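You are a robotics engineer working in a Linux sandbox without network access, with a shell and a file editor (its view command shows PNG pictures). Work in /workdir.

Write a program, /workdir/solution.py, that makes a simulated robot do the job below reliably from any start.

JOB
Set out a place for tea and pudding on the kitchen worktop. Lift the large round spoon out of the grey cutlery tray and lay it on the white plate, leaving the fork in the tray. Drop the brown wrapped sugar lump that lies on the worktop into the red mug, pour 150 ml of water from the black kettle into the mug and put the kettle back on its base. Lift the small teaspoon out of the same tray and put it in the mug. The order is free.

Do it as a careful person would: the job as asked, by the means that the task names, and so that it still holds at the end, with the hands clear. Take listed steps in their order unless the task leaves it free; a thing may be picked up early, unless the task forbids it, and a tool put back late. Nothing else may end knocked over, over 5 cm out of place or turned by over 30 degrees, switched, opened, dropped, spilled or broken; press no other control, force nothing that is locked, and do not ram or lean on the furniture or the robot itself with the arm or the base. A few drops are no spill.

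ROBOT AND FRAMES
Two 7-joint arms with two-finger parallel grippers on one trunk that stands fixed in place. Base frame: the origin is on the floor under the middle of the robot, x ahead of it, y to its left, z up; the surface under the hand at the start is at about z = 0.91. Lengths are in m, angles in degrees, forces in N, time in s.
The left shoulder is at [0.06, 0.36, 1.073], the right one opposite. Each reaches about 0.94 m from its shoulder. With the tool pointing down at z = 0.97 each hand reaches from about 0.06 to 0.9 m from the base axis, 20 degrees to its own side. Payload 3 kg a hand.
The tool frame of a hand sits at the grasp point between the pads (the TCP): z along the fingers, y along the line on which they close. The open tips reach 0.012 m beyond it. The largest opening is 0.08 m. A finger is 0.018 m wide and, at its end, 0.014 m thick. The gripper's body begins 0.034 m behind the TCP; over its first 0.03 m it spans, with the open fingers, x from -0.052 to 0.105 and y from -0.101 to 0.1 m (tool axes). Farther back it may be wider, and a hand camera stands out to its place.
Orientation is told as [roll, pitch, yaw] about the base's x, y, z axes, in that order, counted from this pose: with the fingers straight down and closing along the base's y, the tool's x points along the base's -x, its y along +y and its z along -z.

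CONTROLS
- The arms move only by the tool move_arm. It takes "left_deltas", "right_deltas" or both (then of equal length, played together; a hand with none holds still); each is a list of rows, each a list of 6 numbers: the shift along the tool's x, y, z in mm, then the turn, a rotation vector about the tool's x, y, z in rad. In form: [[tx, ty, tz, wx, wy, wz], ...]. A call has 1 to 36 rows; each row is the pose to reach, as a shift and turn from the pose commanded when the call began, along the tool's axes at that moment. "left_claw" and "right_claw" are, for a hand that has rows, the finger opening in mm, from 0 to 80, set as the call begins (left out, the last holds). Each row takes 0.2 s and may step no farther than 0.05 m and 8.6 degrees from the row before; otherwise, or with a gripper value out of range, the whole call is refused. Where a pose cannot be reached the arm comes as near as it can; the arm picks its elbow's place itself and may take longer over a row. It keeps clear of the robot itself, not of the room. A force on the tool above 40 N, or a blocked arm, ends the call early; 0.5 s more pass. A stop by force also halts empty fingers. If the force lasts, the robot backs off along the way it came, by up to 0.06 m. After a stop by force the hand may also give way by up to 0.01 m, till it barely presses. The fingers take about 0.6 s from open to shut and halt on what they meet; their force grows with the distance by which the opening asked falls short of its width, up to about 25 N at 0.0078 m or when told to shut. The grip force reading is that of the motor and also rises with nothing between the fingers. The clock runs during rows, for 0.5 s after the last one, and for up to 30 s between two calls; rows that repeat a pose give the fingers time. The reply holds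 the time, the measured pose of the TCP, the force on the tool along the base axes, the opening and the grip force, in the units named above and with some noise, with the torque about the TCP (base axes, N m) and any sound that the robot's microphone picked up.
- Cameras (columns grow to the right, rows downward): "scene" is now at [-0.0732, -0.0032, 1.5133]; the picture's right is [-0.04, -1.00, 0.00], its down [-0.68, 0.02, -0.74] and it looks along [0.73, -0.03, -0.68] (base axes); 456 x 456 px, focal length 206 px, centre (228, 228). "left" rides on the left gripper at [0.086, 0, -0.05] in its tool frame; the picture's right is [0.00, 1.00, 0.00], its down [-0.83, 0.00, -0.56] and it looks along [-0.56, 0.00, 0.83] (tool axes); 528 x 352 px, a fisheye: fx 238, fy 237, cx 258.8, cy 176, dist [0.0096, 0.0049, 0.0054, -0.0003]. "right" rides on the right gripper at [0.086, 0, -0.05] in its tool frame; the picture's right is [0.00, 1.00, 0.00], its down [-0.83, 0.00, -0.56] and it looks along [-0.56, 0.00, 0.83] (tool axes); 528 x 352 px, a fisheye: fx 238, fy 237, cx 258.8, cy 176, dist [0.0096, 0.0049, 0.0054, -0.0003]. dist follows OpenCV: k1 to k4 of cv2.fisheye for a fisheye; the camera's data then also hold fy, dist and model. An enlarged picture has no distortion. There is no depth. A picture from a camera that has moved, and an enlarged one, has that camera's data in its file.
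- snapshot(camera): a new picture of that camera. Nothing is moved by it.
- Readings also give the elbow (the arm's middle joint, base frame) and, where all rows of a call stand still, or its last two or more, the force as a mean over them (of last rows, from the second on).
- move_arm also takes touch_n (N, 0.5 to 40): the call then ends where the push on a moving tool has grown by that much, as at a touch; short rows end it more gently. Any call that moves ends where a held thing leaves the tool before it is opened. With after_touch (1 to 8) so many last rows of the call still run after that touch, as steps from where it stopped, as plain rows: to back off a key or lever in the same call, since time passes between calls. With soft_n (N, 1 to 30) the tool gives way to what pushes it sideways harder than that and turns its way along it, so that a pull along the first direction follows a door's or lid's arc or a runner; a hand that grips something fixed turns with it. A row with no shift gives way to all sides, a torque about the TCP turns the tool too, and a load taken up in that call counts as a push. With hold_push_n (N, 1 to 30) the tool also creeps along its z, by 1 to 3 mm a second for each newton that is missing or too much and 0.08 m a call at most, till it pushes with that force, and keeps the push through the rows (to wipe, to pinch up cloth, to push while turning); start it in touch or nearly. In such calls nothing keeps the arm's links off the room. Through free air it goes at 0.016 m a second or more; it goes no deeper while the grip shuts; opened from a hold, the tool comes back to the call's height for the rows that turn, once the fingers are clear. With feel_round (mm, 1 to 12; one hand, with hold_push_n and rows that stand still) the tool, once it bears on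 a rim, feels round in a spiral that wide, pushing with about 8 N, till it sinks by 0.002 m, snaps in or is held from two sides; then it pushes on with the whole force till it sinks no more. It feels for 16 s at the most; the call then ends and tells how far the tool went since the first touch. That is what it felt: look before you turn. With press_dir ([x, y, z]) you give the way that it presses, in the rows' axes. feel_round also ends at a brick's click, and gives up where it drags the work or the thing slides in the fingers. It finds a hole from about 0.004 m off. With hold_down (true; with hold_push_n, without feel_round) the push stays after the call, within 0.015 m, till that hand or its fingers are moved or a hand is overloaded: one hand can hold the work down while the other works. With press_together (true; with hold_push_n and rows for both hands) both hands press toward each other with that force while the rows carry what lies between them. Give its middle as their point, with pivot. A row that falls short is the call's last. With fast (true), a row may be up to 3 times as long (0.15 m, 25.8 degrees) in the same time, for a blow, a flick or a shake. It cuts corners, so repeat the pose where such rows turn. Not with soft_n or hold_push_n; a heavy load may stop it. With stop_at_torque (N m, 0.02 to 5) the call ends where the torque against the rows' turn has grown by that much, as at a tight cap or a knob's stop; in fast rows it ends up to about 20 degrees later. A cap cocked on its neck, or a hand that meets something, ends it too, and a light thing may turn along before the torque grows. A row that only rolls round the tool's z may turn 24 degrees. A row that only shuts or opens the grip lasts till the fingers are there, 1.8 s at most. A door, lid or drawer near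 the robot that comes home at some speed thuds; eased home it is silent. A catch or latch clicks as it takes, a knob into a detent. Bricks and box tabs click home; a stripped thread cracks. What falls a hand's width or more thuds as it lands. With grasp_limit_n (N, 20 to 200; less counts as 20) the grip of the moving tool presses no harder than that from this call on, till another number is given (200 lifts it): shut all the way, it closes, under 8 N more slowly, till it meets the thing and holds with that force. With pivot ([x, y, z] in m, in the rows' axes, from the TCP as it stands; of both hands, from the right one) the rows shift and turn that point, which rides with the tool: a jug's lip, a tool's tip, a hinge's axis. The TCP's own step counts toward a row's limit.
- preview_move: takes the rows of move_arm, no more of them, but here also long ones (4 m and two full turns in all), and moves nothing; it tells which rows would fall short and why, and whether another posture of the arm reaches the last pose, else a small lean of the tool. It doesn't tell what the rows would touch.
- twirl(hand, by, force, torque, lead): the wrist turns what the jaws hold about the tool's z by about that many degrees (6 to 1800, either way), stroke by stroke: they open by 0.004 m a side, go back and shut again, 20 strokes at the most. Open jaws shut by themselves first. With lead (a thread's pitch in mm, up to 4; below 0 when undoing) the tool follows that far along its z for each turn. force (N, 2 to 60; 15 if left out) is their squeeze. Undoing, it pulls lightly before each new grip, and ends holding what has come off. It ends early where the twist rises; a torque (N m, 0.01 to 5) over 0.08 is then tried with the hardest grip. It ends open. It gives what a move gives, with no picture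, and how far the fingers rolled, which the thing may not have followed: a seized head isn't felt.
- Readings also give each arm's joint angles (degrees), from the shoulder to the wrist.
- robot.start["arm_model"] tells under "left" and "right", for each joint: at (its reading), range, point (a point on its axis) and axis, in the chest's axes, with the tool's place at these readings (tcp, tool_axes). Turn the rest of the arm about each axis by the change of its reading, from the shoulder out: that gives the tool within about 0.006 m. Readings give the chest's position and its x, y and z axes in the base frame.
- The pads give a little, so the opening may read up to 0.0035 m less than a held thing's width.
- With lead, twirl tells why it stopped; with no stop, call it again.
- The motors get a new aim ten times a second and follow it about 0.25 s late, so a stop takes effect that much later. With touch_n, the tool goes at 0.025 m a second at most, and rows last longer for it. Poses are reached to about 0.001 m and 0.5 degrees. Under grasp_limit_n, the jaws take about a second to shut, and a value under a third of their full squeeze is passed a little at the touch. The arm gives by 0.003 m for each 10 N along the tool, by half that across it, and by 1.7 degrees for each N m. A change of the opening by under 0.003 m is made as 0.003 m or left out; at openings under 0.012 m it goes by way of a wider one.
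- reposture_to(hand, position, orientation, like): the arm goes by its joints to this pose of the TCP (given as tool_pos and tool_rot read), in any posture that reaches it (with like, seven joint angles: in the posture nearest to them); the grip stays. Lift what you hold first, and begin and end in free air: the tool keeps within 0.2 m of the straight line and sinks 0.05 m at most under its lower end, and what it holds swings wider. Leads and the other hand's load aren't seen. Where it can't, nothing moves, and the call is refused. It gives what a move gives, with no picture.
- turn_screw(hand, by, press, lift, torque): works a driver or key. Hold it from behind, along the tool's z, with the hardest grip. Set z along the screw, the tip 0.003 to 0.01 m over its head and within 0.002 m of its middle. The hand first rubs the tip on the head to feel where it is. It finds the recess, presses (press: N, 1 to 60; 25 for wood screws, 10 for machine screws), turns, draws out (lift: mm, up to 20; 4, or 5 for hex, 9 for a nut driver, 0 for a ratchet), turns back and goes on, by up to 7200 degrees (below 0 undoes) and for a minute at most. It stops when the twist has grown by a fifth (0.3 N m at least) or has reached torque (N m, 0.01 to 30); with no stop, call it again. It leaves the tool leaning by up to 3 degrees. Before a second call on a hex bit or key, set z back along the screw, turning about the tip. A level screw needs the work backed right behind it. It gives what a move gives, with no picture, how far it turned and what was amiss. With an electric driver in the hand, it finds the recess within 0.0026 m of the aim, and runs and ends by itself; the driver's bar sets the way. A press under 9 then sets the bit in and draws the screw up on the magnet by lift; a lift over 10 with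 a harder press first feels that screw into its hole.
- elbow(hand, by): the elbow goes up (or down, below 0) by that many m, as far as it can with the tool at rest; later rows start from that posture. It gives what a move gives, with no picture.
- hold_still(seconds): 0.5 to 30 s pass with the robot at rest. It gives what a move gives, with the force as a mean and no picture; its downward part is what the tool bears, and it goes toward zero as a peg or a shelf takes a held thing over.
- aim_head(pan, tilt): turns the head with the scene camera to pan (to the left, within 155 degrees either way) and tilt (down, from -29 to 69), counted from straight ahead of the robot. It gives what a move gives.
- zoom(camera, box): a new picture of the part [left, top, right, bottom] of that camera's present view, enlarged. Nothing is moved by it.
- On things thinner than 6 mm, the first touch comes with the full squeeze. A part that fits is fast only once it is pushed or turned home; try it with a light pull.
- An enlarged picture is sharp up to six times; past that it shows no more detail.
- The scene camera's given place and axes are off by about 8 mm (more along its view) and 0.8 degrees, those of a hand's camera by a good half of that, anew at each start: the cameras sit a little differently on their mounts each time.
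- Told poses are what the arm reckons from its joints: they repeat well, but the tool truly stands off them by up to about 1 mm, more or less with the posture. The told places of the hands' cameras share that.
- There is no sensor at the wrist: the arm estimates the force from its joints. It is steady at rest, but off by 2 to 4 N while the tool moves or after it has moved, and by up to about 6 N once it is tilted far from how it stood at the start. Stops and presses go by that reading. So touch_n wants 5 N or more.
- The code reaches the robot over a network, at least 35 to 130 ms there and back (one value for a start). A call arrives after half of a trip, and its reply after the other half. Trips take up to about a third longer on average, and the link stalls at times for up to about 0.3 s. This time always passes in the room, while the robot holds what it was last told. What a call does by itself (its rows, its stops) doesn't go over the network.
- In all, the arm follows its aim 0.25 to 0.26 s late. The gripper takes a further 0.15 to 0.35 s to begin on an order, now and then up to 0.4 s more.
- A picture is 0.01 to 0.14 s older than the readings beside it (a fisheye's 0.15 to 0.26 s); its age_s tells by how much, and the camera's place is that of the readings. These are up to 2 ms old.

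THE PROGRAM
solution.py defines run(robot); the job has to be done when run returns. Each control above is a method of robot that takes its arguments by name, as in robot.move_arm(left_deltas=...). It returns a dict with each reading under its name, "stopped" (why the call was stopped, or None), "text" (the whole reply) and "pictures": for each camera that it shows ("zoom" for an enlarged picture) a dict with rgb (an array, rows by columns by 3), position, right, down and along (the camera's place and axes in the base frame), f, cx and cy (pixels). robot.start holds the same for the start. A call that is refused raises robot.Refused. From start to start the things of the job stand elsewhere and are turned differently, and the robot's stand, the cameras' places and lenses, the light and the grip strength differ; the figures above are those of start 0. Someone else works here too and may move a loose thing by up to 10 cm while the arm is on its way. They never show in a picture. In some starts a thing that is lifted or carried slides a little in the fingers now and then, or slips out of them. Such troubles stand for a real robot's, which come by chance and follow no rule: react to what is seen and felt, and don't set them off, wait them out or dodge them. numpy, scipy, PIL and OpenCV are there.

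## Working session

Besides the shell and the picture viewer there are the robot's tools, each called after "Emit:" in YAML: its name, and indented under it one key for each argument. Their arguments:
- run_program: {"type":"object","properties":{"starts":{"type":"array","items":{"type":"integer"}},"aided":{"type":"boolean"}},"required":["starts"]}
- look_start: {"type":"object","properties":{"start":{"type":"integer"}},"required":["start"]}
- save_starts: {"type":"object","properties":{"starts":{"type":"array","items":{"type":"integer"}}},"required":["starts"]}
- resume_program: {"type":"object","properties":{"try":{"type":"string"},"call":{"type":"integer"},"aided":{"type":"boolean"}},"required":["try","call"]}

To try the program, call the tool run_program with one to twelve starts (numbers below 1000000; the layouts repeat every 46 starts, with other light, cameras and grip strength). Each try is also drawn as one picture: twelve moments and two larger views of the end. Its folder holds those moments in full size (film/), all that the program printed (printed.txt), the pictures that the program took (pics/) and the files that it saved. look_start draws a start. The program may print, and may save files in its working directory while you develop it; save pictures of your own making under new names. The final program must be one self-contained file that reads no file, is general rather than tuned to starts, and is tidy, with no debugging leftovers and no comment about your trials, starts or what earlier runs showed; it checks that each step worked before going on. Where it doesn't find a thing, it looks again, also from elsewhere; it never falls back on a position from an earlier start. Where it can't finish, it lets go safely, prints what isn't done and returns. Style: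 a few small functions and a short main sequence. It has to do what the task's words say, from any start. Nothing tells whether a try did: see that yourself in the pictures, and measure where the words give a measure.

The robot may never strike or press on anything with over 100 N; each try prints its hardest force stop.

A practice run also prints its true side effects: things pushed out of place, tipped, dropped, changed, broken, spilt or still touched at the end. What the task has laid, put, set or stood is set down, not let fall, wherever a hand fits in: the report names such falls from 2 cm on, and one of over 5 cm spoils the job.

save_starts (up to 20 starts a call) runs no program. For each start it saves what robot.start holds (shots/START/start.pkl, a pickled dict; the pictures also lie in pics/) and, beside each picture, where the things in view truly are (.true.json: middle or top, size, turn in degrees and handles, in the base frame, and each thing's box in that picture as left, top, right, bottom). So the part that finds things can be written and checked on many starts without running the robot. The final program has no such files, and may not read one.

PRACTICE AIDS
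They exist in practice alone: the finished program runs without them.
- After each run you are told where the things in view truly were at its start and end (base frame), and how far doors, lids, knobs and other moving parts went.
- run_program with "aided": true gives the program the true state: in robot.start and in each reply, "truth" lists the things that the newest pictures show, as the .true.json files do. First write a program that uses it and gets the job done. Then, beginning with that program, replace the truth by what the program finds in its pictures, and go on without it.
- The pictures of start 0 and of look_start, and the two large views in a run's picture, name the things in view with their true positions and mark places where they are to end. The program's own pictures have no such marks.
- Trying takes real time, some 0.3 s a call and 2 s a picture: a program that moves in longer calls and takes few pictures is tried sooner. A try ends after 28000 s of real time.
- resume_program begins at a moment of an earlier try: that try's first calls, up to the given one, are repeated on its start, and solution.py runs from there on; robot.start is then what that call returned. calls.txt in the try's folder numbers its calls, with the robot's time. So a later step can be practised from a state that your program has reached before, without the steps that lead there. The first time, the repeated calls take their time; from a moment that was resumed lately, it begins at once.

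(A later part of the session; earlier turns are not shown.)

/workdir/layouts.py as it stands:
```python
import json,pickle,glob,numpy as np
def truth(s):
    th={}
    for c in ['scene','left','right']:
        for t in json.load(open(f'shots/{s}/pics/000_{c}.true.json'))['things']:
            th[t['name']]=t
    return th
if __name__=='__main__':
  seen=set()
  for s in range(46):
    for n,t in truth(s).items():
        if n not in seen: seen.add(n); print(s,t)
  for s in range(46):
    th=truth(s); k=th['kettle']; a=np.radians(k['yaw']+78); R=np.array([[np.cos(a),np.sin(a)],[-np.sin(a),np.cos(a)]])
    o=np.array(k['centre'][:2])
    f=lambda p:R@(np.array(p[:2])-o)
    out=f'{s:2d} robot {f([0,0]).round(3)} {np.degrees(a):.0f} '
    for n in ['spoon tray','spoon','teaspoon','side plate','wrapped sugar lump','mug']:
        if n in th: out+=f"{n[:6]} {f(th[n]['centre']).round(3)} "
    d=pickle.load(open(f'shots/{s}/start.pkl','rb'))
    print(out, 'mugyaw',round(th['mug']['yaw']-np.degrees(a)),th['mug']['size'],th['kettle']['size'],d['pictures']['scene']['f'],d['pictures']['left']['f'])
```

```bash
cd /workdir && ls -R runs/005_start1 | head -60; cat runs/005_start1/calls.txt; cut -c1-600 runs/005_start1/printed.txt | head -150
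```

```text
runs/005_start1:
calls.txt
film
film.png
pics
printed.txt
solution.py

runs/005_start1/film:
00_0s.png
01_0s.png
02_0s.png
03_0s.png
04_0s.png
05_0s.png
06_3s.png
07_3s.png
08_3s.png
09_3s.png
10_3s.png
11_3s.png

runs/005_start1/pics:
000_left.json
000_left.png
000_right.json
000_right.png
000_scene.json
000_scene.png
001_zoom.json
001_zoom.png
002_zoom.json
002_zoom.png
003_zoom.json
003_zoom.png
004_zoom.json
004_zoom.png
005_zoom.json
005_zoom.png
006_zoom.json
006_zoom.png
007_zoom.json
007_zoom.png
1 0.0 s zoom
2 0.1 s zoom
3 0.1 s zoom
4 0.2 s zoom
5 0.3 s zoom
6 0.3 s zoom
7 0.4 s zoom
8 1.1 s move_arm
9 1.2 s preview_move
10 2.7 s hold_still
dict_keys(['stopped', 'text', 't', 'left_tool_pos', 'left_tool_rot', 'left_contact_force', 'left_wrist_torque', 'left_width', 'left_gripper_force', 'left_joint angles', 'left_elbow', 'right_tool_pos', 'right_tool_rot', 'right_contact_force', 'right_wrist_torque', 'right_width', 'right_gripper_force', 'right_joint angles', 'right_elbow', 'chest position', 'chest axes', 'head pan, tilt', 'truth', 'pictures', 'arm_model'])
{'spoon': {'name': 'spoon', 'centre': [0.45, 0.175, 0.917], 'size': [0.19, 0.034, 0.006], 'yaw': 0.0, 'tilt': 0, 'foot_top_z': [0.914, 0.92]}, 'side plate': {'name': 'side plate', 'centre': [0.41, -0.01, 0.921], 'size': [0.19, 0.19, 0.022], 'yaw': 0.0, 'tilt': 0, 'foot_top_z': [0.91, 0.932]}, 'wrapped sugar lump': {'name': 'wrapped sugar lump', 'centre': [0.534, -0.387, 0.916], 'size': [0.034, 0.022, 0.012], 'yaw': 120.0, 'tilt': 0, 'foot_top_z': [0.91, 0.922]}, 'mug': {'name': 'mug', 'centre': [0.516, -0.194, 0.956], 'size': [0.117, 0.078, 0.092], 'yaw': 64.0, 'tilt': 0, 'foot_top_z': [0.91, 
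{'position': array([-0.0684, -0.0068,  1.5237]), 'right': array([-0.0714, -0.9975,  0.    ]), 'down': array([-0.59  ,  0.0422, -0.8063]), 'along': array([ 0.8042, -0.0575, -0.5915]), 'f': 1135.9, 'cx': 168.0, 'cy': 318.0, 'age_s': 0.023, 'rgb': (456, 456, 3)}
6.00 times; it has an f, cx and cy of its own
{'position': array([-0.0684, -0.0068,  1.5237]), 'right': array([-0.0714, -0.9975,  0.    ]), 'down': array([-0.59  ,  0.0422, -0.8063]), 'along': array([ 0.8042, -0.0575, -0.5915]), 'f': 1438.8, 'cx': -22.8, 'cy': 45.6, 'age_s': 0.05, 'rgb': (456, 456, 3)}
7.60 times; it has an f, cx and cy of its own
{'position': array([-0.0684, -0.0068,  1.5237]), 'right': array([-0.0714, -0.9975,  0.    ]), 'down': array([-0.59  ,  0.0422, -0.8063]), 'along': array([ 0.8042, -0.0575, -0.5915]), 'f': 959.2, 'cx': 506.7, 'cy': -10.1, 'age_s': 0.034, 'rgb': (456, 456, 3)}
5.07 times; it has an f, cx and cy of its own
{'position': array([-0.0684, -0.0068,  1.5237]), 'right': array([-0.0714, -0.9975,  0.    ]), 'down': array([-0.59  ,  0.0422, -0.8063]), 'along': array([ 0.8042, -0.0575, -0.5915]), 'f': 1135.9, 'cx': 276.0, 'cy': -78.0, 'age_s': 0.051, 'rgb': (456, 456, 3)}
6.00 times; it has an f, cx and cy of its own
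{'position': array([-0.0684, -0.0068,  1.5237]), 'right': array([-0.0714, -0.9975,  0.    ]), 'down': array([-0.59  ,  0.0422, -0.8063]), 'along': array([ 0.8042, -0.0575, -0.5915]), 'f': 2158.1, 'cx': -604.2, 'cy': -57.0, 'age_s': 0.044, 'rgb': (456, 456, 3)}
11.40 times; it has an f, cx and cy of its own
{'position': array([0.3721, 0.1581, 1.3404]), 'right': array([-0.0021,  1.    , -0.0016]), 'down': array([0.8282, 0.0027, 0.5603]), 'along': array([ 5.603e-01, -1.000e-04, -8.282e-01]), 'f': 288.0, 'cx': 285.3, 'cy': 207.6, 'age_s': 0.224, 'rgb': (528, 528, 3)}
t: 1.1
left_tool_pos: [0.4578, 0.1586, 1.2796]
left_tool_rot: [-0.1, 0.2, 0.1]
left_contact_force: [0.9, -0.8, 0.0]
left_wrist_torque: [0.18, 0.17, -0.07]
left_width: 0.08
left_gripper_force: 0.0
left_joint angles: [14.5, -19.3, 9.8, 108.1, 3.4, 91.1, 23.9]
left_elbow: [0.03, 0.353, 1.3978]
right_tool_pos: [0.435, -0.2136, 1.2664]
right_tool_rot: [0.0, 0.0, 0.0]
right_contact_force: [-0.3, 0.2, -0.1]
right_wrist_torque: [-0.02, -0.02, 0.0]
right_width: 0.08
right_gripper_force: 0.1
right_joint angles: [10.6, -27.3, 7.9, 117.1, 3.7, 89.9, 17.7]
right_elbow: [-0.013, -0.362, 1.3912]
left joints allow a turn about the tool's z of: [240.0, -100.0]
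chest position: [0.0001, -0.0001, 1.073]
chest axes: [[1.0, 0.0, 0.0], [0.0, 1.0, 0.0], [0.0, 0.0, 1.0]]
head pan, tilt: [-4.1, 36.3] dict_keys([])
{'stopped': None, 'text': 'right hand would fall short: row 1 (row 1: the arm is stretched; short by 0.301 m and 0.0 degrees; no clear posture reaches the last pose from here)', 'right hand would fall short': 'row 1 (row 1: the arm is stretched; short by 0.301 m and 0.0 degrees; no clear posture reaches the last pose from here)', 'truth': [{'name': 'spoon', 'centre': [0.45, 0.175, 0.917], 'size': [0.19, 0.034, 0.006], 'yaw': 0.0, 'tilt': 0, 'foot_top_z': [0.914, 0.92]}, {'name': 'side plate', 'centre': [0.41, -0.01, 0.921], 'size': [0.19, 0.19, 0.022], 'yaw': 0.0, 'tilt': 0, 'foot_top_z': [0.9
{'stopped': None, 'text': 't: 2.7\nleft_tool_pos: [0.4579, 0.1586, 1.2798]\nleft_tool_rot: [-0.1, 0.2, 0.1]\nleft_contact_force: [0.9, -0.8, -0.1]\nleft_mean force: [0.95, -0.81, -0.11]\nleft_wrist_torque: [0.17, 0.16, -0.07]\nleft_width: 0.08\nleft_gripper_force: 0.0\nleft_joint angles: [14.5, -19.3, 9.8, 108.1, 3.4, 91.1, 23.9]\nleft_elbow: [0.03, 0.353, 1.3978]\nright_tool_pos: [0.435, -0.2136, 1.2664]\nright_tool_rot: [0.0, 0.0, 0.0]\nright_contact_force: [-0.2, 0.2, -0.1]\nright_mean force: [-0.19, 0.23, -0.08]\nright_wrist_torque: [-0.01, -0.01, -0.01]\nright_width: 0.08\nright_gripper_f
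['Refused', '__class__', '__delattr__', '__dict__', '__dir__', '__doc__', '__eq__', '__firstlineno__', '__format__', '__ge__', '__getattr__', '__getattribute__', '__getstate__', '__gt__', '__hash__', '__init__', '__init_subclass__', '__le__', '__lt__', '__module__', '__ne__', '__new__', '__reduce__', '__reduce_ex__', '__repr__', '__setattr__', '__sizeof__', '__static_attributes__', '__str__', '__subclasshook__', '__weakref__', '_answer', '_n', 'start']
```

View /workdir/runs/005_start1/film.png

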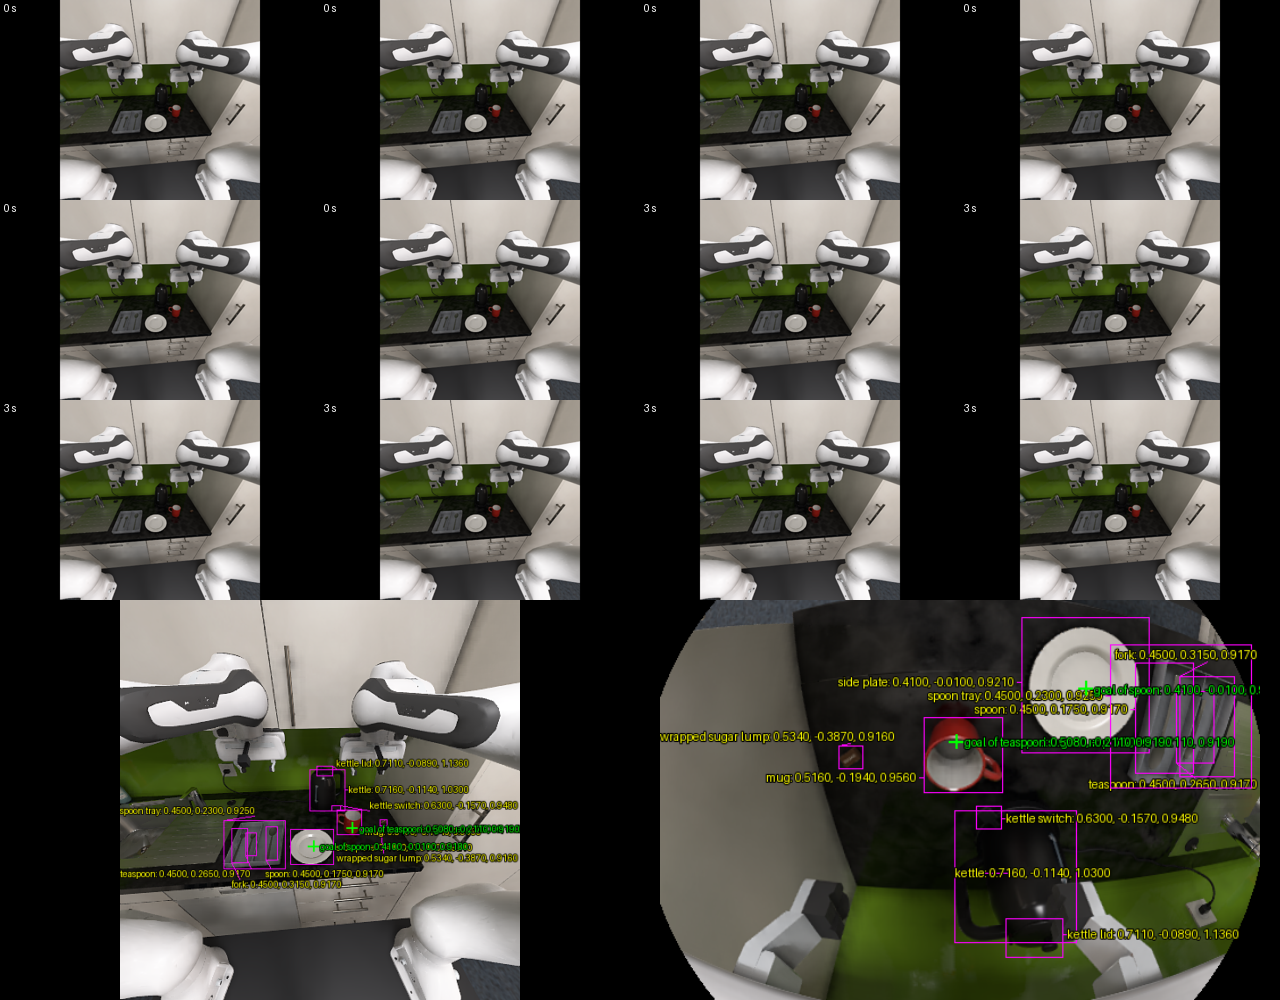

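```bash
cd /workdir && cat > mont.py <<'E'
import sys,cv2,numpy as np
def montage(files,out,cols=3,size=None,gamma=1.0):
    ims=[]
    for f in files:
        im=cv2.imread(f) if isinstance(f,str) else f
        if gamma!=1: im=(255*(im/255.)**gamma).astype(np.uint8)
        if size: s=size/max(im.shape[:2]); im=cv2.resize(im,None,fx=s,fy=s,interpolation=cv2.INTER_CUBIC if s>1 else cv2.INTER_AREA)
        if isinstance(f,str): cv2.putText(im,'/'.join([f.split('/')[-3][-9:],f.split('/')[-1]]) if f.count('/')>=2 else f,(3,14),0,0.45,(0,255,255),1)
        ims.append(im)
    H=max(i.shape[0] for i in ims);W=max(i.shape[1] for i in ims)
    rows=(len(ims)+cols-1)//cols
    g=np.zeros((rows*H,cols*W,3),np.uint8)
    for k,i in enumerate(ims): g[k//cols*H:k//cols*H+i.shape[0],k%cols*W:k%cols*W+i.shape[1]]=i
    cv2.imwrite(out,g)
if __name__=='__main__':
    import argparse
    a=argparse.ArgumentParser(); a.add_argument('out'); a.add_argument('files',nargs='+'); a.add_argument('-c',type=int,default=3); a.add_argument('-s',type=int); a.add_argument('-g',type=float,default=1)
    a=a.parse_args(); montage(a.files,a.out,a.c,a.s,a.g)
E
python3 mont.py mine/m.png runs/005_start1/pics/00[1-6]_zoom.png -g 0.6
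```

```text
(no output)
```

View /workdir/mine/m.png

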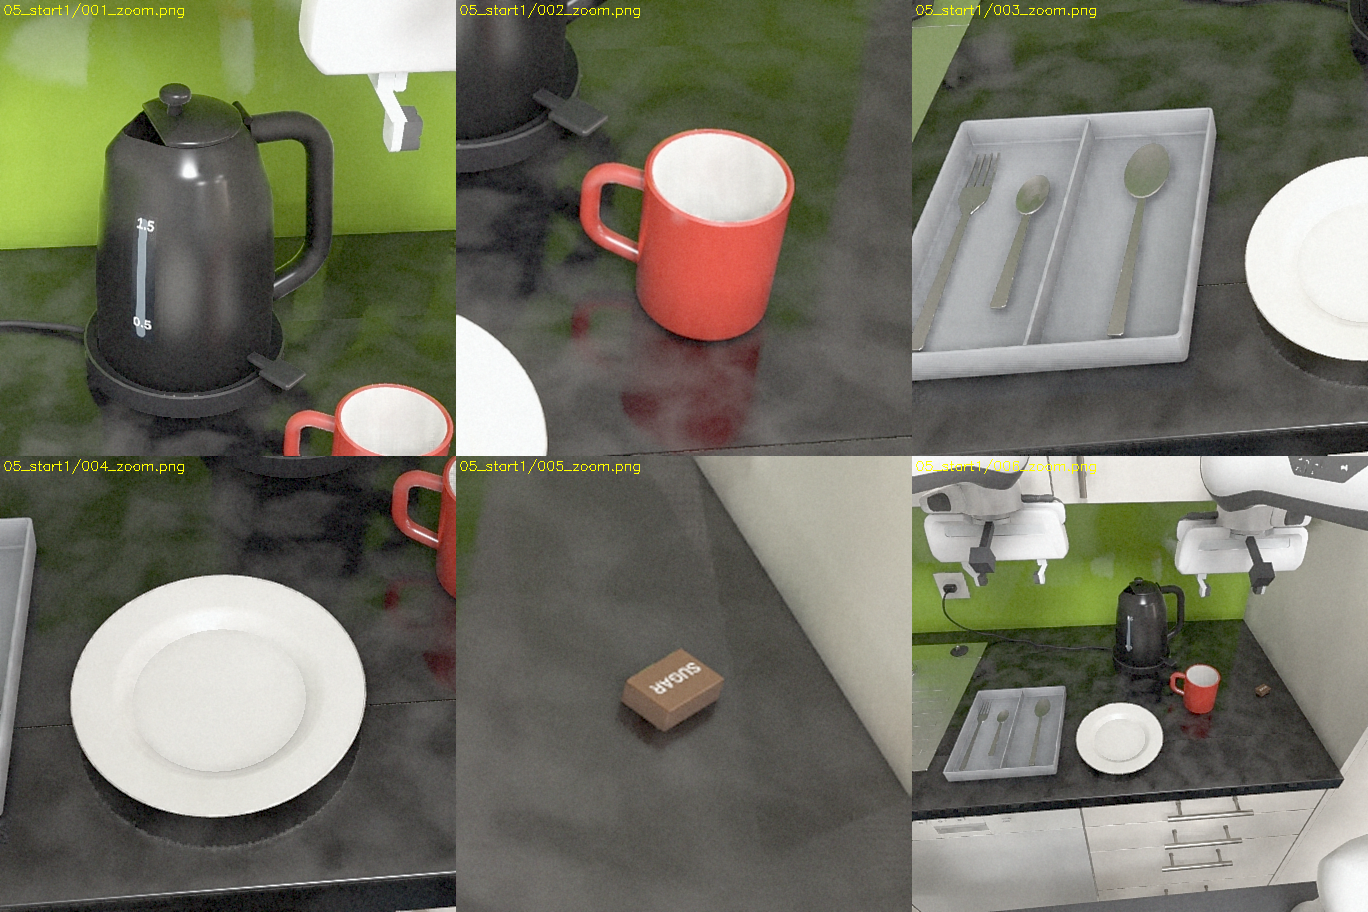

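```bash
cd /workdir && cat > geo.py <<'E'
import json,pickle,numpy as np,cv2
from layouts import truth
def load(path):
    p=json.load(open(path.replace('.png','.json')))
    for k in ('position','right','down','along'): p[k]=np.array(p[k])
    p['rgb']=cv2.imread(path)[...,::-1].copy(); return p
def proj(p,X):
    d=np.asarray(X,float)-p['position']; x,y,z=d@p['right'],d@p['down'],d@p['along']
    if p.get('model')=='fisheye':
        r=np.hypot(x,y)+1e-12; th=np.arctan2(r,z); k=p['dist']
        td=th*(1+k[0]*th**2+k[1]*th**4+k[2]*th**6+k[3]*th**8)
        return np.stack([p['cx']+p['f']*td*x/r,p['cy']+p['fy']*td*y/r],-1)
    return np.stack([p['cx']+p['f']*x/z,p['cy']+p.get('fy',p['f'])*y/z],-1)
def ray(p,uv):
    uv=np.asarray(uv,float); x=(uv[...,0]-p['cx'])/p['f']; y=(uv[...,1]-p['cy'])/p.get('fy',p['f'])
    z=np.ones_like(x)
    if p.get('model')=='fisheye':
        td=np.hypot(x,y)+1e-12; th=td.copy(); k=p['dist']
        for _ in range(8): th=td/(1+k[0]*th**2+k[1]*th**4+k[2]*th**6+k[3]*th**8)
        x,y,z=np.sin(th)*x/td,np.sin(th)*y/td,np.cos(th)
    return x[...,None]*p['right']+y[...,None]*p['down']+z[...,None]*p['along']
def onz(p,uv,z):
    d=ray(p,uv); return p['position']+d*((z-p['position'][2])/d[...,2])[...,None]
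def kframe(s):
    k=truth(s%46)['kettle']; a=np.radians(k['yaw']+78)
    R=np.array([[np.cos(a),-np.sin(a),0],[np.sin(a),np.cos(a),0],[0,0,1]])
    o=np.array([*k['centre'][:2],0])+R@np.array([-0.006,0.029,0])
    return o,R
def start(s): return pickle.load(open(f'shots/{s}/start.pkl','rb'))
E
cat > room.py <<'E'
from geo import *
from mont import montage
XF,XB,YR,ZC,XC=-0.46,0.14,-0.42,1.41,-0.2
ims=[]
for s in [1,5,6,45,8,12]:
    p=start(s)['pictures']['scene']; o,R=kframe(s)
    im=cv2.resize(p['rgb'][...,::-1],None,fx=1.5,fy=1.5,interpolation=cv2.INTER_CUBIC).copy()
    def line(a,b,c):
        P=o+np.linspace(a,b,60)@R.T
        for u,v in proj(p,P)*1.5: cv2.circle(im,(int(u),int(v)),1,c,-1)
    line([XF,YR,.91],[XF,.8,.91],(0,0,255)); line([XB,YR,.91],[XB,.8,.91],(0,0,255)); line([XF,YR,.91],[XB,YR,.91],(0,0,255))
    line([XF,YR,.91],[XF,YR,1.7],(255,0,255));line([XB,YR,.91],[XB,YR,ZC],(255,0,255))
    line([XC,YR,ZC],[XC,.8,ZC],(255,0,0)); line([XC,YR,ZC],[XC,YR,2],(255,0,0))
    ims.append(im)
montage(ims,'mine/m.png',3)
E
python3 room.py
```

```text
(no output)
```

View /workdir/mine/m.png

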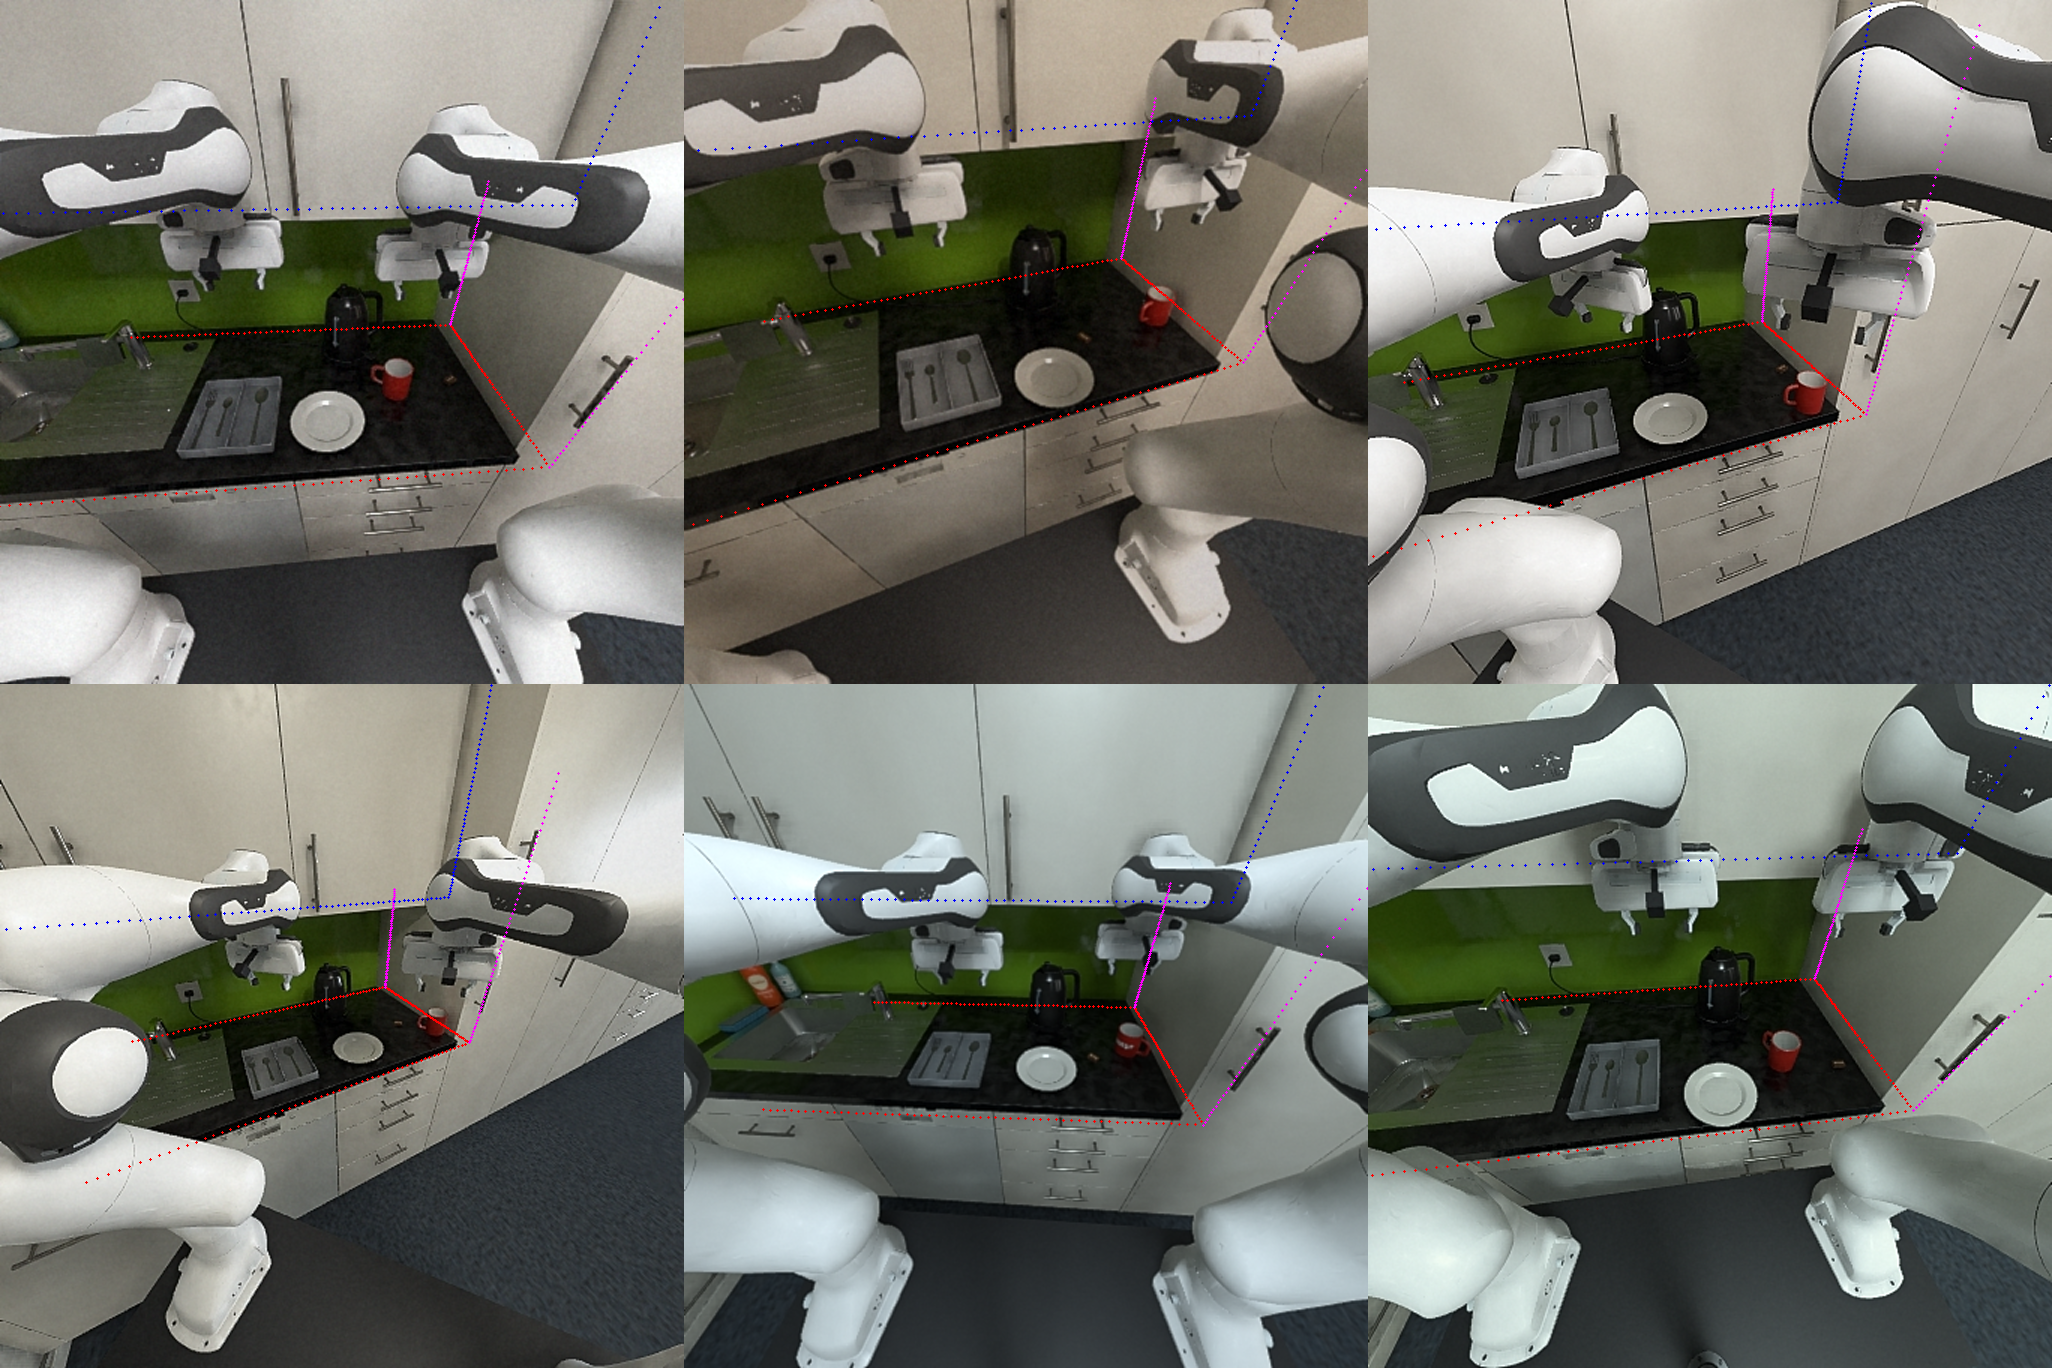

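```bash
cd /workdir && cat > dev.py <<'E'
import numpy as np, pickle
from scipy.spatial.transform import Rotation as Rot, Slerp
R0=np.diag([-1.,1,-1])
def rot(axis,deg):
    a=np.asarray(axis,float); return Rot.from_rotvec(a/np.linalg.norm(a)*np.radians(deg)).as_matrix()
X,Y,Z=np.eye(3)
def rpy(r): return Rot.from_euler('xyz',r,degrees=True).as_matrix()@R0
def torpy(R): return Rot.from_matrix(R@R0).as_euler('xyz',degrees=True)
def tool(yaw,tilt=0,spin=0):
    """tilt: from straight down toward heading yaw; spin about tool z"""
    return rot(Z,yaw)@rot(Y,-tilt)@R0@rot(Z,spin)
class Bot:
    def __init__(s,robot):
        s.r=robot; s.s=robot.start; s.T={}
        s.up(robot.start)
    def up(s,r):
        if 'left_tool_pos' in r: s.s=r
        for t in r.get('truth',[]): s.T[t['name']]=t
        return r
    def pose(s,h): return np.array(s.s[h+'_tool_pos']),rpy(s.s[h+'_tool_rot'])
    def rows(s,h,way,step=0.04,turn=8):
        p0,Q0=s.pose(h); rows=[]; p,Q=p0,Q0
        for p1,Q1 in way:
            p1=np.array(p1,float)
            v=Rot.from_matrix(Q.T@Q1).as_rotvec()
            n=max(1,int(np.ceil(max(np.linalg.norm(p1-p)/step,np.degrees(np.linalg.norm(v))/turn))))
            for k in range(1,n+1):
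                rows.append((p+(p1-p)*k/n,Q@Rot.from_rotvec(v*k/n).as_matrix()))
            p,Q=p1,Q1
        return rows
    def deltas(s,h,rows):
        p0,Q0=s.pose(h)
        return [[*(1000*Q0.T@(p-p0)),*Rot.from_matrix(Q0.T@Q).as_rotvec()] for p,Q in rows]
    def go(s,h,p,Q=None,step=0.04,turn=8,claw=None,hold=0,**kw):
        if Q is None: Q=s.pose(h)[1]
        return s.path(h,[(p,Q)],step,turn,claw,hold,**kw)
    def path(s,h,way,step=0.04,turn=8,claw=None,hold=0,**kw):
        rows=s.rows(h,way,step,turn); rows+=rows[-1:]*hold
        while rows:
            a={h+'_deltas':[[float(x) for x in r] for r in s.deltas(h,rows[:30])]}; rows=rows[30:]
            if claw is not None: a[h+'_claw']=claw
            r=s.up(s.r.move_arm(**a,**kw))
            if r['stopped']: print('STOP',r['stopped']); break
        return r
    def claw(s,h,w,n=1,**kw):
        return s.up(s.r.move_arm(**{h+'_deltas':[[0]*6]*n,h+'_claw':w},**kw))
    def show(s,h,tag=''):
        r=s.s; print(tag,r['t'],h,r[h+'_tool_pos'],r[h+'_tool_rot'],'F',r[h+'_contact_force'],'M',r[h+'_wrist_torque'],'w',r[h+'_width'],r[h+'_gripper_force'],'q',r[h+'_joint angles'])
    def zoomat(s,cam,P,half):
        import geo
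        p=s.up(s.r.snapshot(camera=cam))['pictures'][cam]
        u,v=geo.proj(p,P); H,W=p['rgb'].shape[:2]
        u=np.clip(u,half,W-half); v=np.clip(v,half,H-half)
        return s.up(s.r.zoom(camera=cam,box=[int(u-half),int(v-half),int(u+half),int(v+half)]))['pictures']['zoom']
    def kframe(s):
        k=s.T['kettle']; a=k['yaw']+78; R=rot(Z,a)
        return np.array([*k['centre'][:2],0])+R@np.array([-0.006,0.0284,0]),R
E
cat > solution.py <<'E'
import sys; sys.path.insert(0,'/workdir')
from dev import *
def run(robot):
    b=Bot(robot); o,K=b.kframe()
    k=lambda *p:o+K@np.array(p)
    b.go('left',[0.3,0.4,1.25],tool(0)); b.show('left')
    # right hand: side view of the kettle, camera level
    b.go('right',k(-0.33,-0.1,1.2),tool(12,20)); b.show('right')
    b.go('right',k(-0.26,-0.085,1.13),tool(12,45)); b.show('right')
    b.zoomat('right',k(0,-0.03,1.03),110)
    b.zoomat('scene',b.pose('right')[0]+[-0.03,0,0.03],55)
    b.go('right',k(-0.33,-0.1,1.2),tool(12,20)); b.show('right')
    b.go('right',k(-0.33,-0.1,1.2),tool(12,20,-90)); b.show('right')
    b.zoomat('scene',b.pose('right')[0]+[-0.03,0,0.06],60)
    b.go('left',b.pose('right')[0]+[0,0.3,0.03],tool(-90,50)); b.show('left')
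    b.zoomat('left',b.pose('right')[0]+[-0.03,0,0.06],110)
    b.go('right',k(-0.33,-0.1,1.2),tool(0,0,-180)); b.show('right')
    b.zoomat('left',b.pose('right')[0]+[0,0,0.06],110)
    b.go('right',k(-0.33,-0.1,1.2),tool(0,0,-90)); b.show('right')
    b.zoomat('left',b.pose('right')[0]+[0,0,0.06],110)
    b.go('left',[0.3,0.4,1.25],tool(0)); b.show('left')
    b.go('right',k(-0.2,0,1.27),tool(0,70,-180)); b.show('right')
    b.go('right',k(-0.03,0,1.27),tool(0,75,-180)); b.show('right')
    b.zoomat('right',k(0,0,1.13),110)
E
```

```text
(no output)
```

Emit:
run_program:
  starts: [8]
  aided: true

```text
start 8: the program ran to its end; ended at 28 s after 25 calls; force stops 1, the hardest at 40 N; side effects: plate cupboard door is still touched; picture: runs/006_start8/film.png
truly, at the start (base frame, m): spoon middle [0.55, 0.225, 0.917], turned 0.0 degrees; side plate middle [0.519, -0.031, 0.921], turned 71.0 degrees; wrapped sugar lump middle [0.582, -0.193, 0.916], turned -134.0 degrees; mug middle [0.619, -0.328, 0.956], turned -137.0 degrees; kettle middle [0.816, -0.064, 1.03], turned -78.0 degrees; teaspoon middle [0.55, 0.315, 0.917], turned 0.0 degrees; kettle lid middle [0.811, -0.039, 1.136], turned to -0.0 degrees (shut 0.0, open 82.0); spoon tray middle [0.55, 0.28, 0.925], turned 90.0 degrees; kettle switch middle [0.73, -0.107, 0.948], turned to 0.0 degrees (shut 0.0, open 14.0); fork middle [0.55, 0.365, 0.917], turned 0.0 degrees; kettle base middle [0.81, -0.035, 0.921], turned -78.0 degrees
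truly, at the end (base frame, m): spoon middle [0.55, 0.225, 0.917], turned 0.0 degrees; side plate middle [0.519, -0.031, 0.921], turned 71.0 degrees; wrapped sugar lump middle [0.582, -0.193, 0.916], turned -134.0 degrees; mug middle [0.619, -0.328, 0.956], turned -137.0 degrees; kettle middle [0.816, -0.064, 1.03], turned -78.0 degrees; teaspoon middle [0.55, 0.315, 0.917], turned 0.0 degrees; kettle lid middle [0.811, -0.039, 1.136], turned to -0.0 degrees (shut 0.0, open 82.0); kettle switch middle [0.73, -0.107, 0.948], turned to 0.0 degrees (shut 0.0, open 14.0); kettle base middle [0.81, -0.035, 0.921], turned -78.0 degrees; fork middle [0.55, 0.365, 0.917], turned 0.0 degrees; spoon tray middle [0.55, 0.28, 0.925], turned 90.0 degrees
truly, parts that move: kettle lid turns from 0 (shut) to 82 (open) degrees: -0 at the start, -0 to -0 on the way, -0 at the end; kettle switch turns from 0 (shut) to 14 (open) degrees: 0 at the start, 0 to 0 on the way, 0 at the end; cutlery drawer slides from 0 (shut) to 420 (open) mm: 0 at the start, 0 to 0 on the way, 0 at the end
 2.2 left [0.2999, 0.3995, 1.2496] [-0.1, 0.0, 0.0] F [1.3, 0.2, 0.0] M [0.07, 0.17, 0.21] w 0.08 0.0 q [4.3, -56.2, -7.2, 137.1, -5.9, 98.7, -0.6]
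 3.7 right [0.4789, -0.135, 1.2004] [-0.3, -20.1, 12.2] F [0.5, 0.1, 2.1] M [-0.12, 0.13, 0.04] w 0.08 0.1 q [13.8, -27.4, 14.0, 132.5, 1.2, 54.8, 14.7]
 5.3 right [0.5503, -0.1204, 1.1289] [0.0, -44.9, 11.8] F [1.2, -0.2, 2.4] M [-0.04, 0.17, 0.08] w 0.08 0.1 q [-2.1, -18.4, 26.6, 145.3, -16.8, 7.8, 30.5]
 7.0 right [0.4797, -0.1362, 1.2007] [0.5, -20.1, 12.1] F [1.2, 1.2, 0.4] M [-0.17, 0.04, -0.04] w 0.08 0.1 q [14.9, -27.4, 12.7, 132.6, 1.4, 54.6, 14.4]
 10.0 right [0.4812, -0.1351, 1.2002] [-19.8, 0.1, 101.9] F [1.0, 0.3, -0.7] M [-0.04, -0.05, 0.08] w 0.08 0.1 q [31.2, -26.1, -1.0, 131.9, -8.0, 55.5, -68.3]
 13.4 left [0.4804, 0.1638, 1.2311] [0.5, -49.9, -90.4] F [1.3, 1.1, 3.6] M [0.19, 0.1, -0.13] w 0.08 0.1 q [61.6, -36.5, -41.9, 132.9, 26.3, 57.6, -79.5]
 16.4 right [0.4798, -0.1361, 1.1995] [0.4, -0.1, -179.6] F [0.2, 2.0, -0.2] M [-0.25, -0.04, 0.03] w 0.08 0.0 q [45.2, -15.9, -14.9, 116.3, -4.4, 79.4, -148.6]
 19.5 right [0.4806, -0.1363, 1.2005] [0.0, -0.3, 89.6] F [-0.7, 0.6, -0.5] M [-0.11, -0.13, 0.07] w 0.08 0.1 q [34.0, -15.6, -5.3, 116.5, -1.2, 78.8, -60.5]
 22.9 left [0.301, 0.4009, 1.2502] [0.1, 0.2, 0.0] F [1.8, -2.3, -0.5] M [0.16, 0.15, 0.06] w 0.08 0.0 q [4.5, -55.7, -7.3, 136.8, -6.2, 98.9, -0.5]
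 26.2 right [0.6096, -0.0352, 1.27] [1.3, 69.9, -179.2] F [2.5, -1.1, 1.4] M [-0.03, 0.18, 0.05] w 0.08 0.0 q [31.5, -7.6, 2.1, 117.0, -82.6, 32.0, -85.8]
STOP stopped in row 3 (right hand): the force on the tool passed its limit at 40 N (the readings are from after the stop); the commanded pose is now the measured one
 27.3 right [0.6541, -0.0354, 1.2694] [-1.3, 71.3, 178.4] F [0.9, -2.8, 0.4] M [0.12, 0.02, 0.31] w 0.08 0.1 q [29.9, -1.2, 0.8, 110.2, -85.4, 29.1, -83.9]
```

```bash
cd /workdir && ls runs/006_start8/pics | tr '\n' ' '; python3 mont.py mine/m.png runs/006_start8/pics/0*_zoom.png -g 0.6 -c 4 -s 500
```

```text
000_left.json 000_left.png 000_right.json 000_right.png 000_scene.json 000_scene.png 005_right.json 005_right.png 006_zoom.json 006_zoom.png 007_scene.json 007_scene.png 008_zoom.json 008_zoom.png 011_scene.json 011_scene.png 012_zoom.json 012_zoom.png 014_left.json 014_left.png 015_zoom.json 015_zoom.png 018_left.json 018_left.png 019_zoom.json 019_zoom.png 021_left.json 021_left.png 022_zoom.json 022_zoom.png 027_right.json 027_right.png 028_zoom.json 028_zoom.png 
```

View /workdir/mine/m.png

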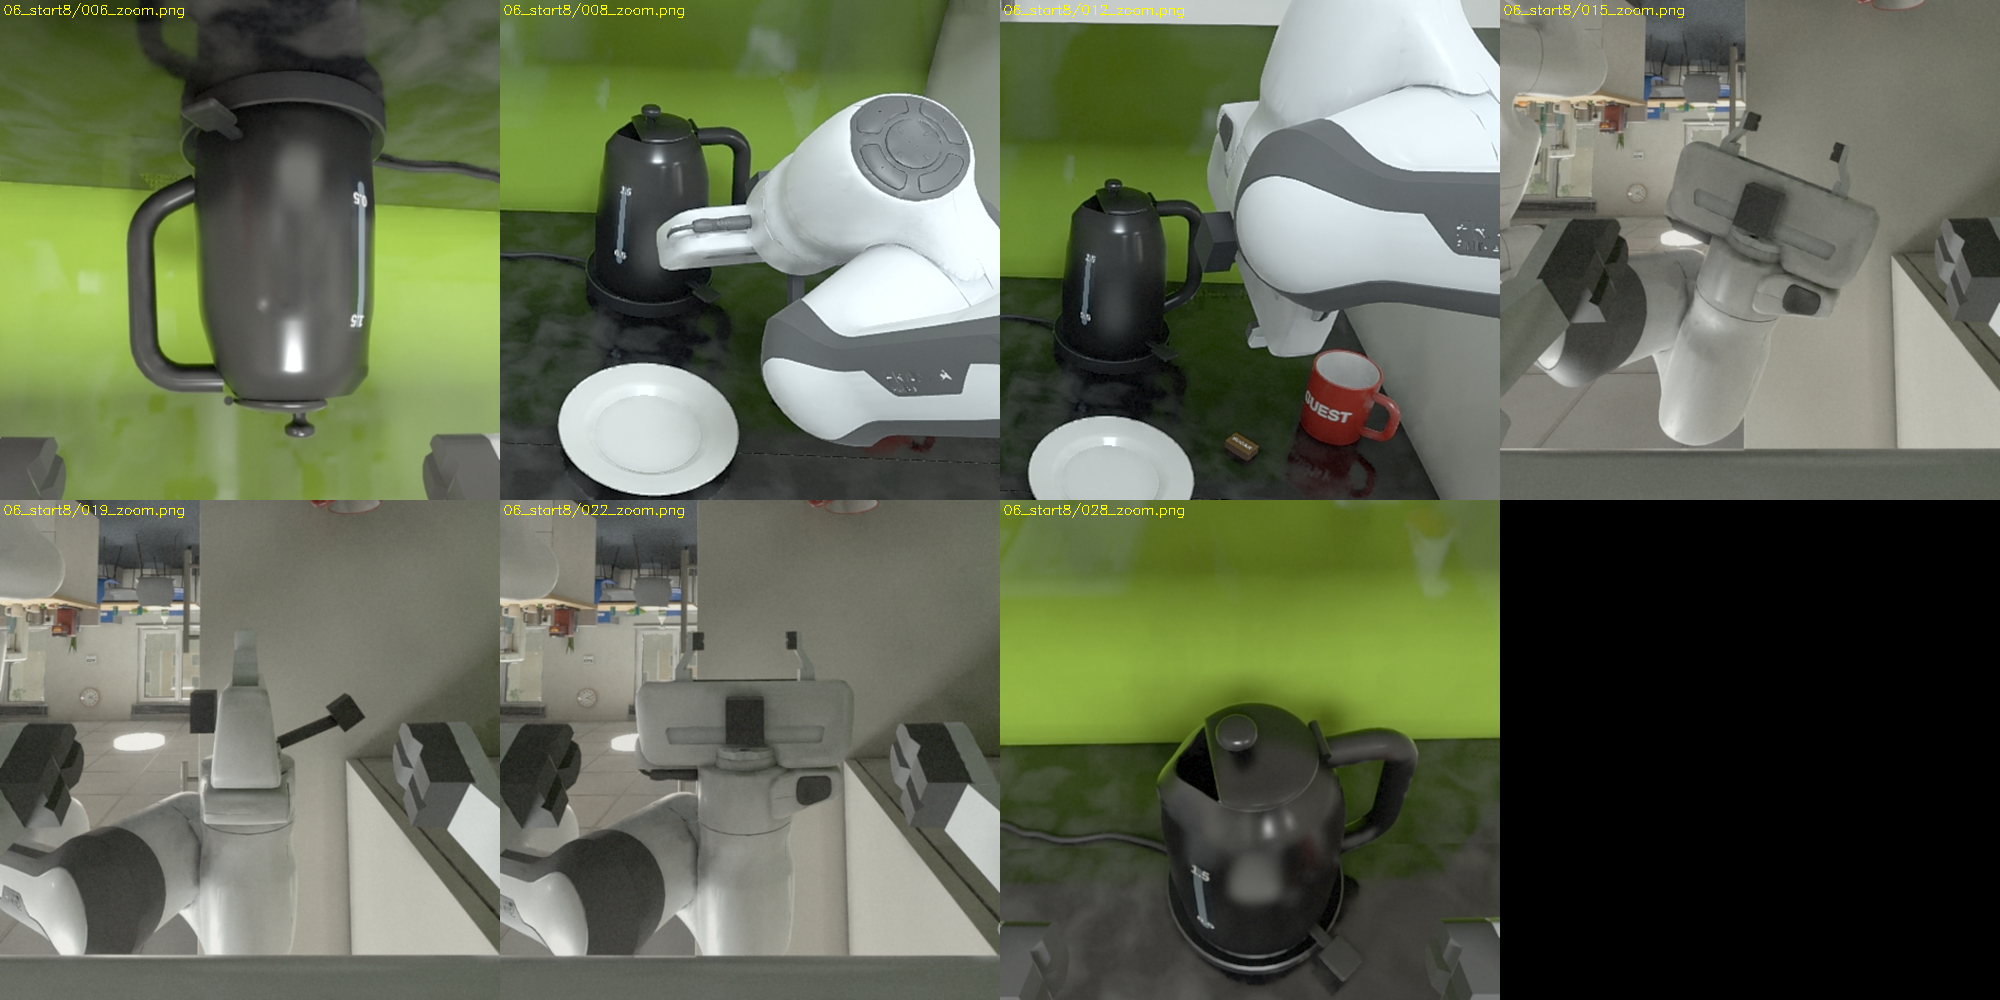

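```bash
cd /workdir && cat > rect.py <<'E'
from geo import *
def rectify(p,o,a,b,ra,rb,res=0.0004,grid=0.01,gamma=0.6):
    A=np.arange(ra[0],ra[1],res); B=np.arange(rb[1],rb[0],-res)
    P=np.array(o)+A[None,:,None]*np.array(a)+B[:,None,None]*np.array(b)
    uv=proj(p,P).astype(np.float32)
    im=cv2.remap(p['rgb'][...,::-1].copy(),uv[...,0],uv[...,1],cv2.INTER_CUBIC)
    im=(255*(im/255.)**gamma).astype(np.uint8)
    if grid:
        ov=im.copy()
        for x in np.arange(np.ceil(ra[0]/grid),ra[1]/grid):
            u=int(round((x*grid-ra[0])/res)); cv2.line(ov,(u,0),(u,len(B)),(0,255,255),1)
        for y in np.arange(np.ceil(rb[0]/grid),rb[1]/grid):
            v=int(round((rb[1]-y*grid)/res)); cv2.line(ov,(0,v),(len(A),v),(0,255,255),1)
        im=cv2.addWeighted(im,0.8,ov,0.2,0)
        for x in np.arange(np.ceil(ra[0]/grid/2)*2,ra[1]/grid,2):
            cv2.putText(im,f'{x*grid*1000:.0f}',(int((x*grid-ra[0])/res)-10,12),0,0.38,(0,0,255),1)
        for y in np.arange(np.ceil(rb[0]/grid/2)*2,rb[1]/grid,2):
            cv2.putText(im,f'{y*grid*1000:.0f}',(0,int((rb[1]-y*grid)/res)+4),0,0.38,(0,0,255),1)
    return im
E
python3 - <<'E'
from rect import *
from mont import montage
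o,R=kframe(8); h=np.array([np.cos(np.radians(-78)),np.sin(np.radians(-78)),0])
ims=[rectify(load(f'runs/006_start8/pics/{n}_zoom.png'),o,h,[0,0,1],(-0.11,0.15),(0.89,1.18)) for n in ('006','012','028')]
ims.append(rectify(load('runs/006_start8/pics/019_zoom.png'),[0.4798, -0.1361, 1.1995],[1,0,0],[0,0,1],(-0.13,0.13),(-0.03,0.26)))
ims.append(rectify(load('runs/006_start8/pics/022_zoom.png'),[0.4806, -0.1363, 1.2005],[1,0,0],[0,0,1],(-0.13,0.13),(-0.03,0.26)))
ims.append(rectify(load('runs/006_start8/pics/028_zoom.png'),o+[0,0,1.134],h,np.cross([0,0,1],h),(-0.11,0.15),(-0.145,0.145)))
montage(ims,'mine/m.png',3)
E
```

```text
(no output)
```

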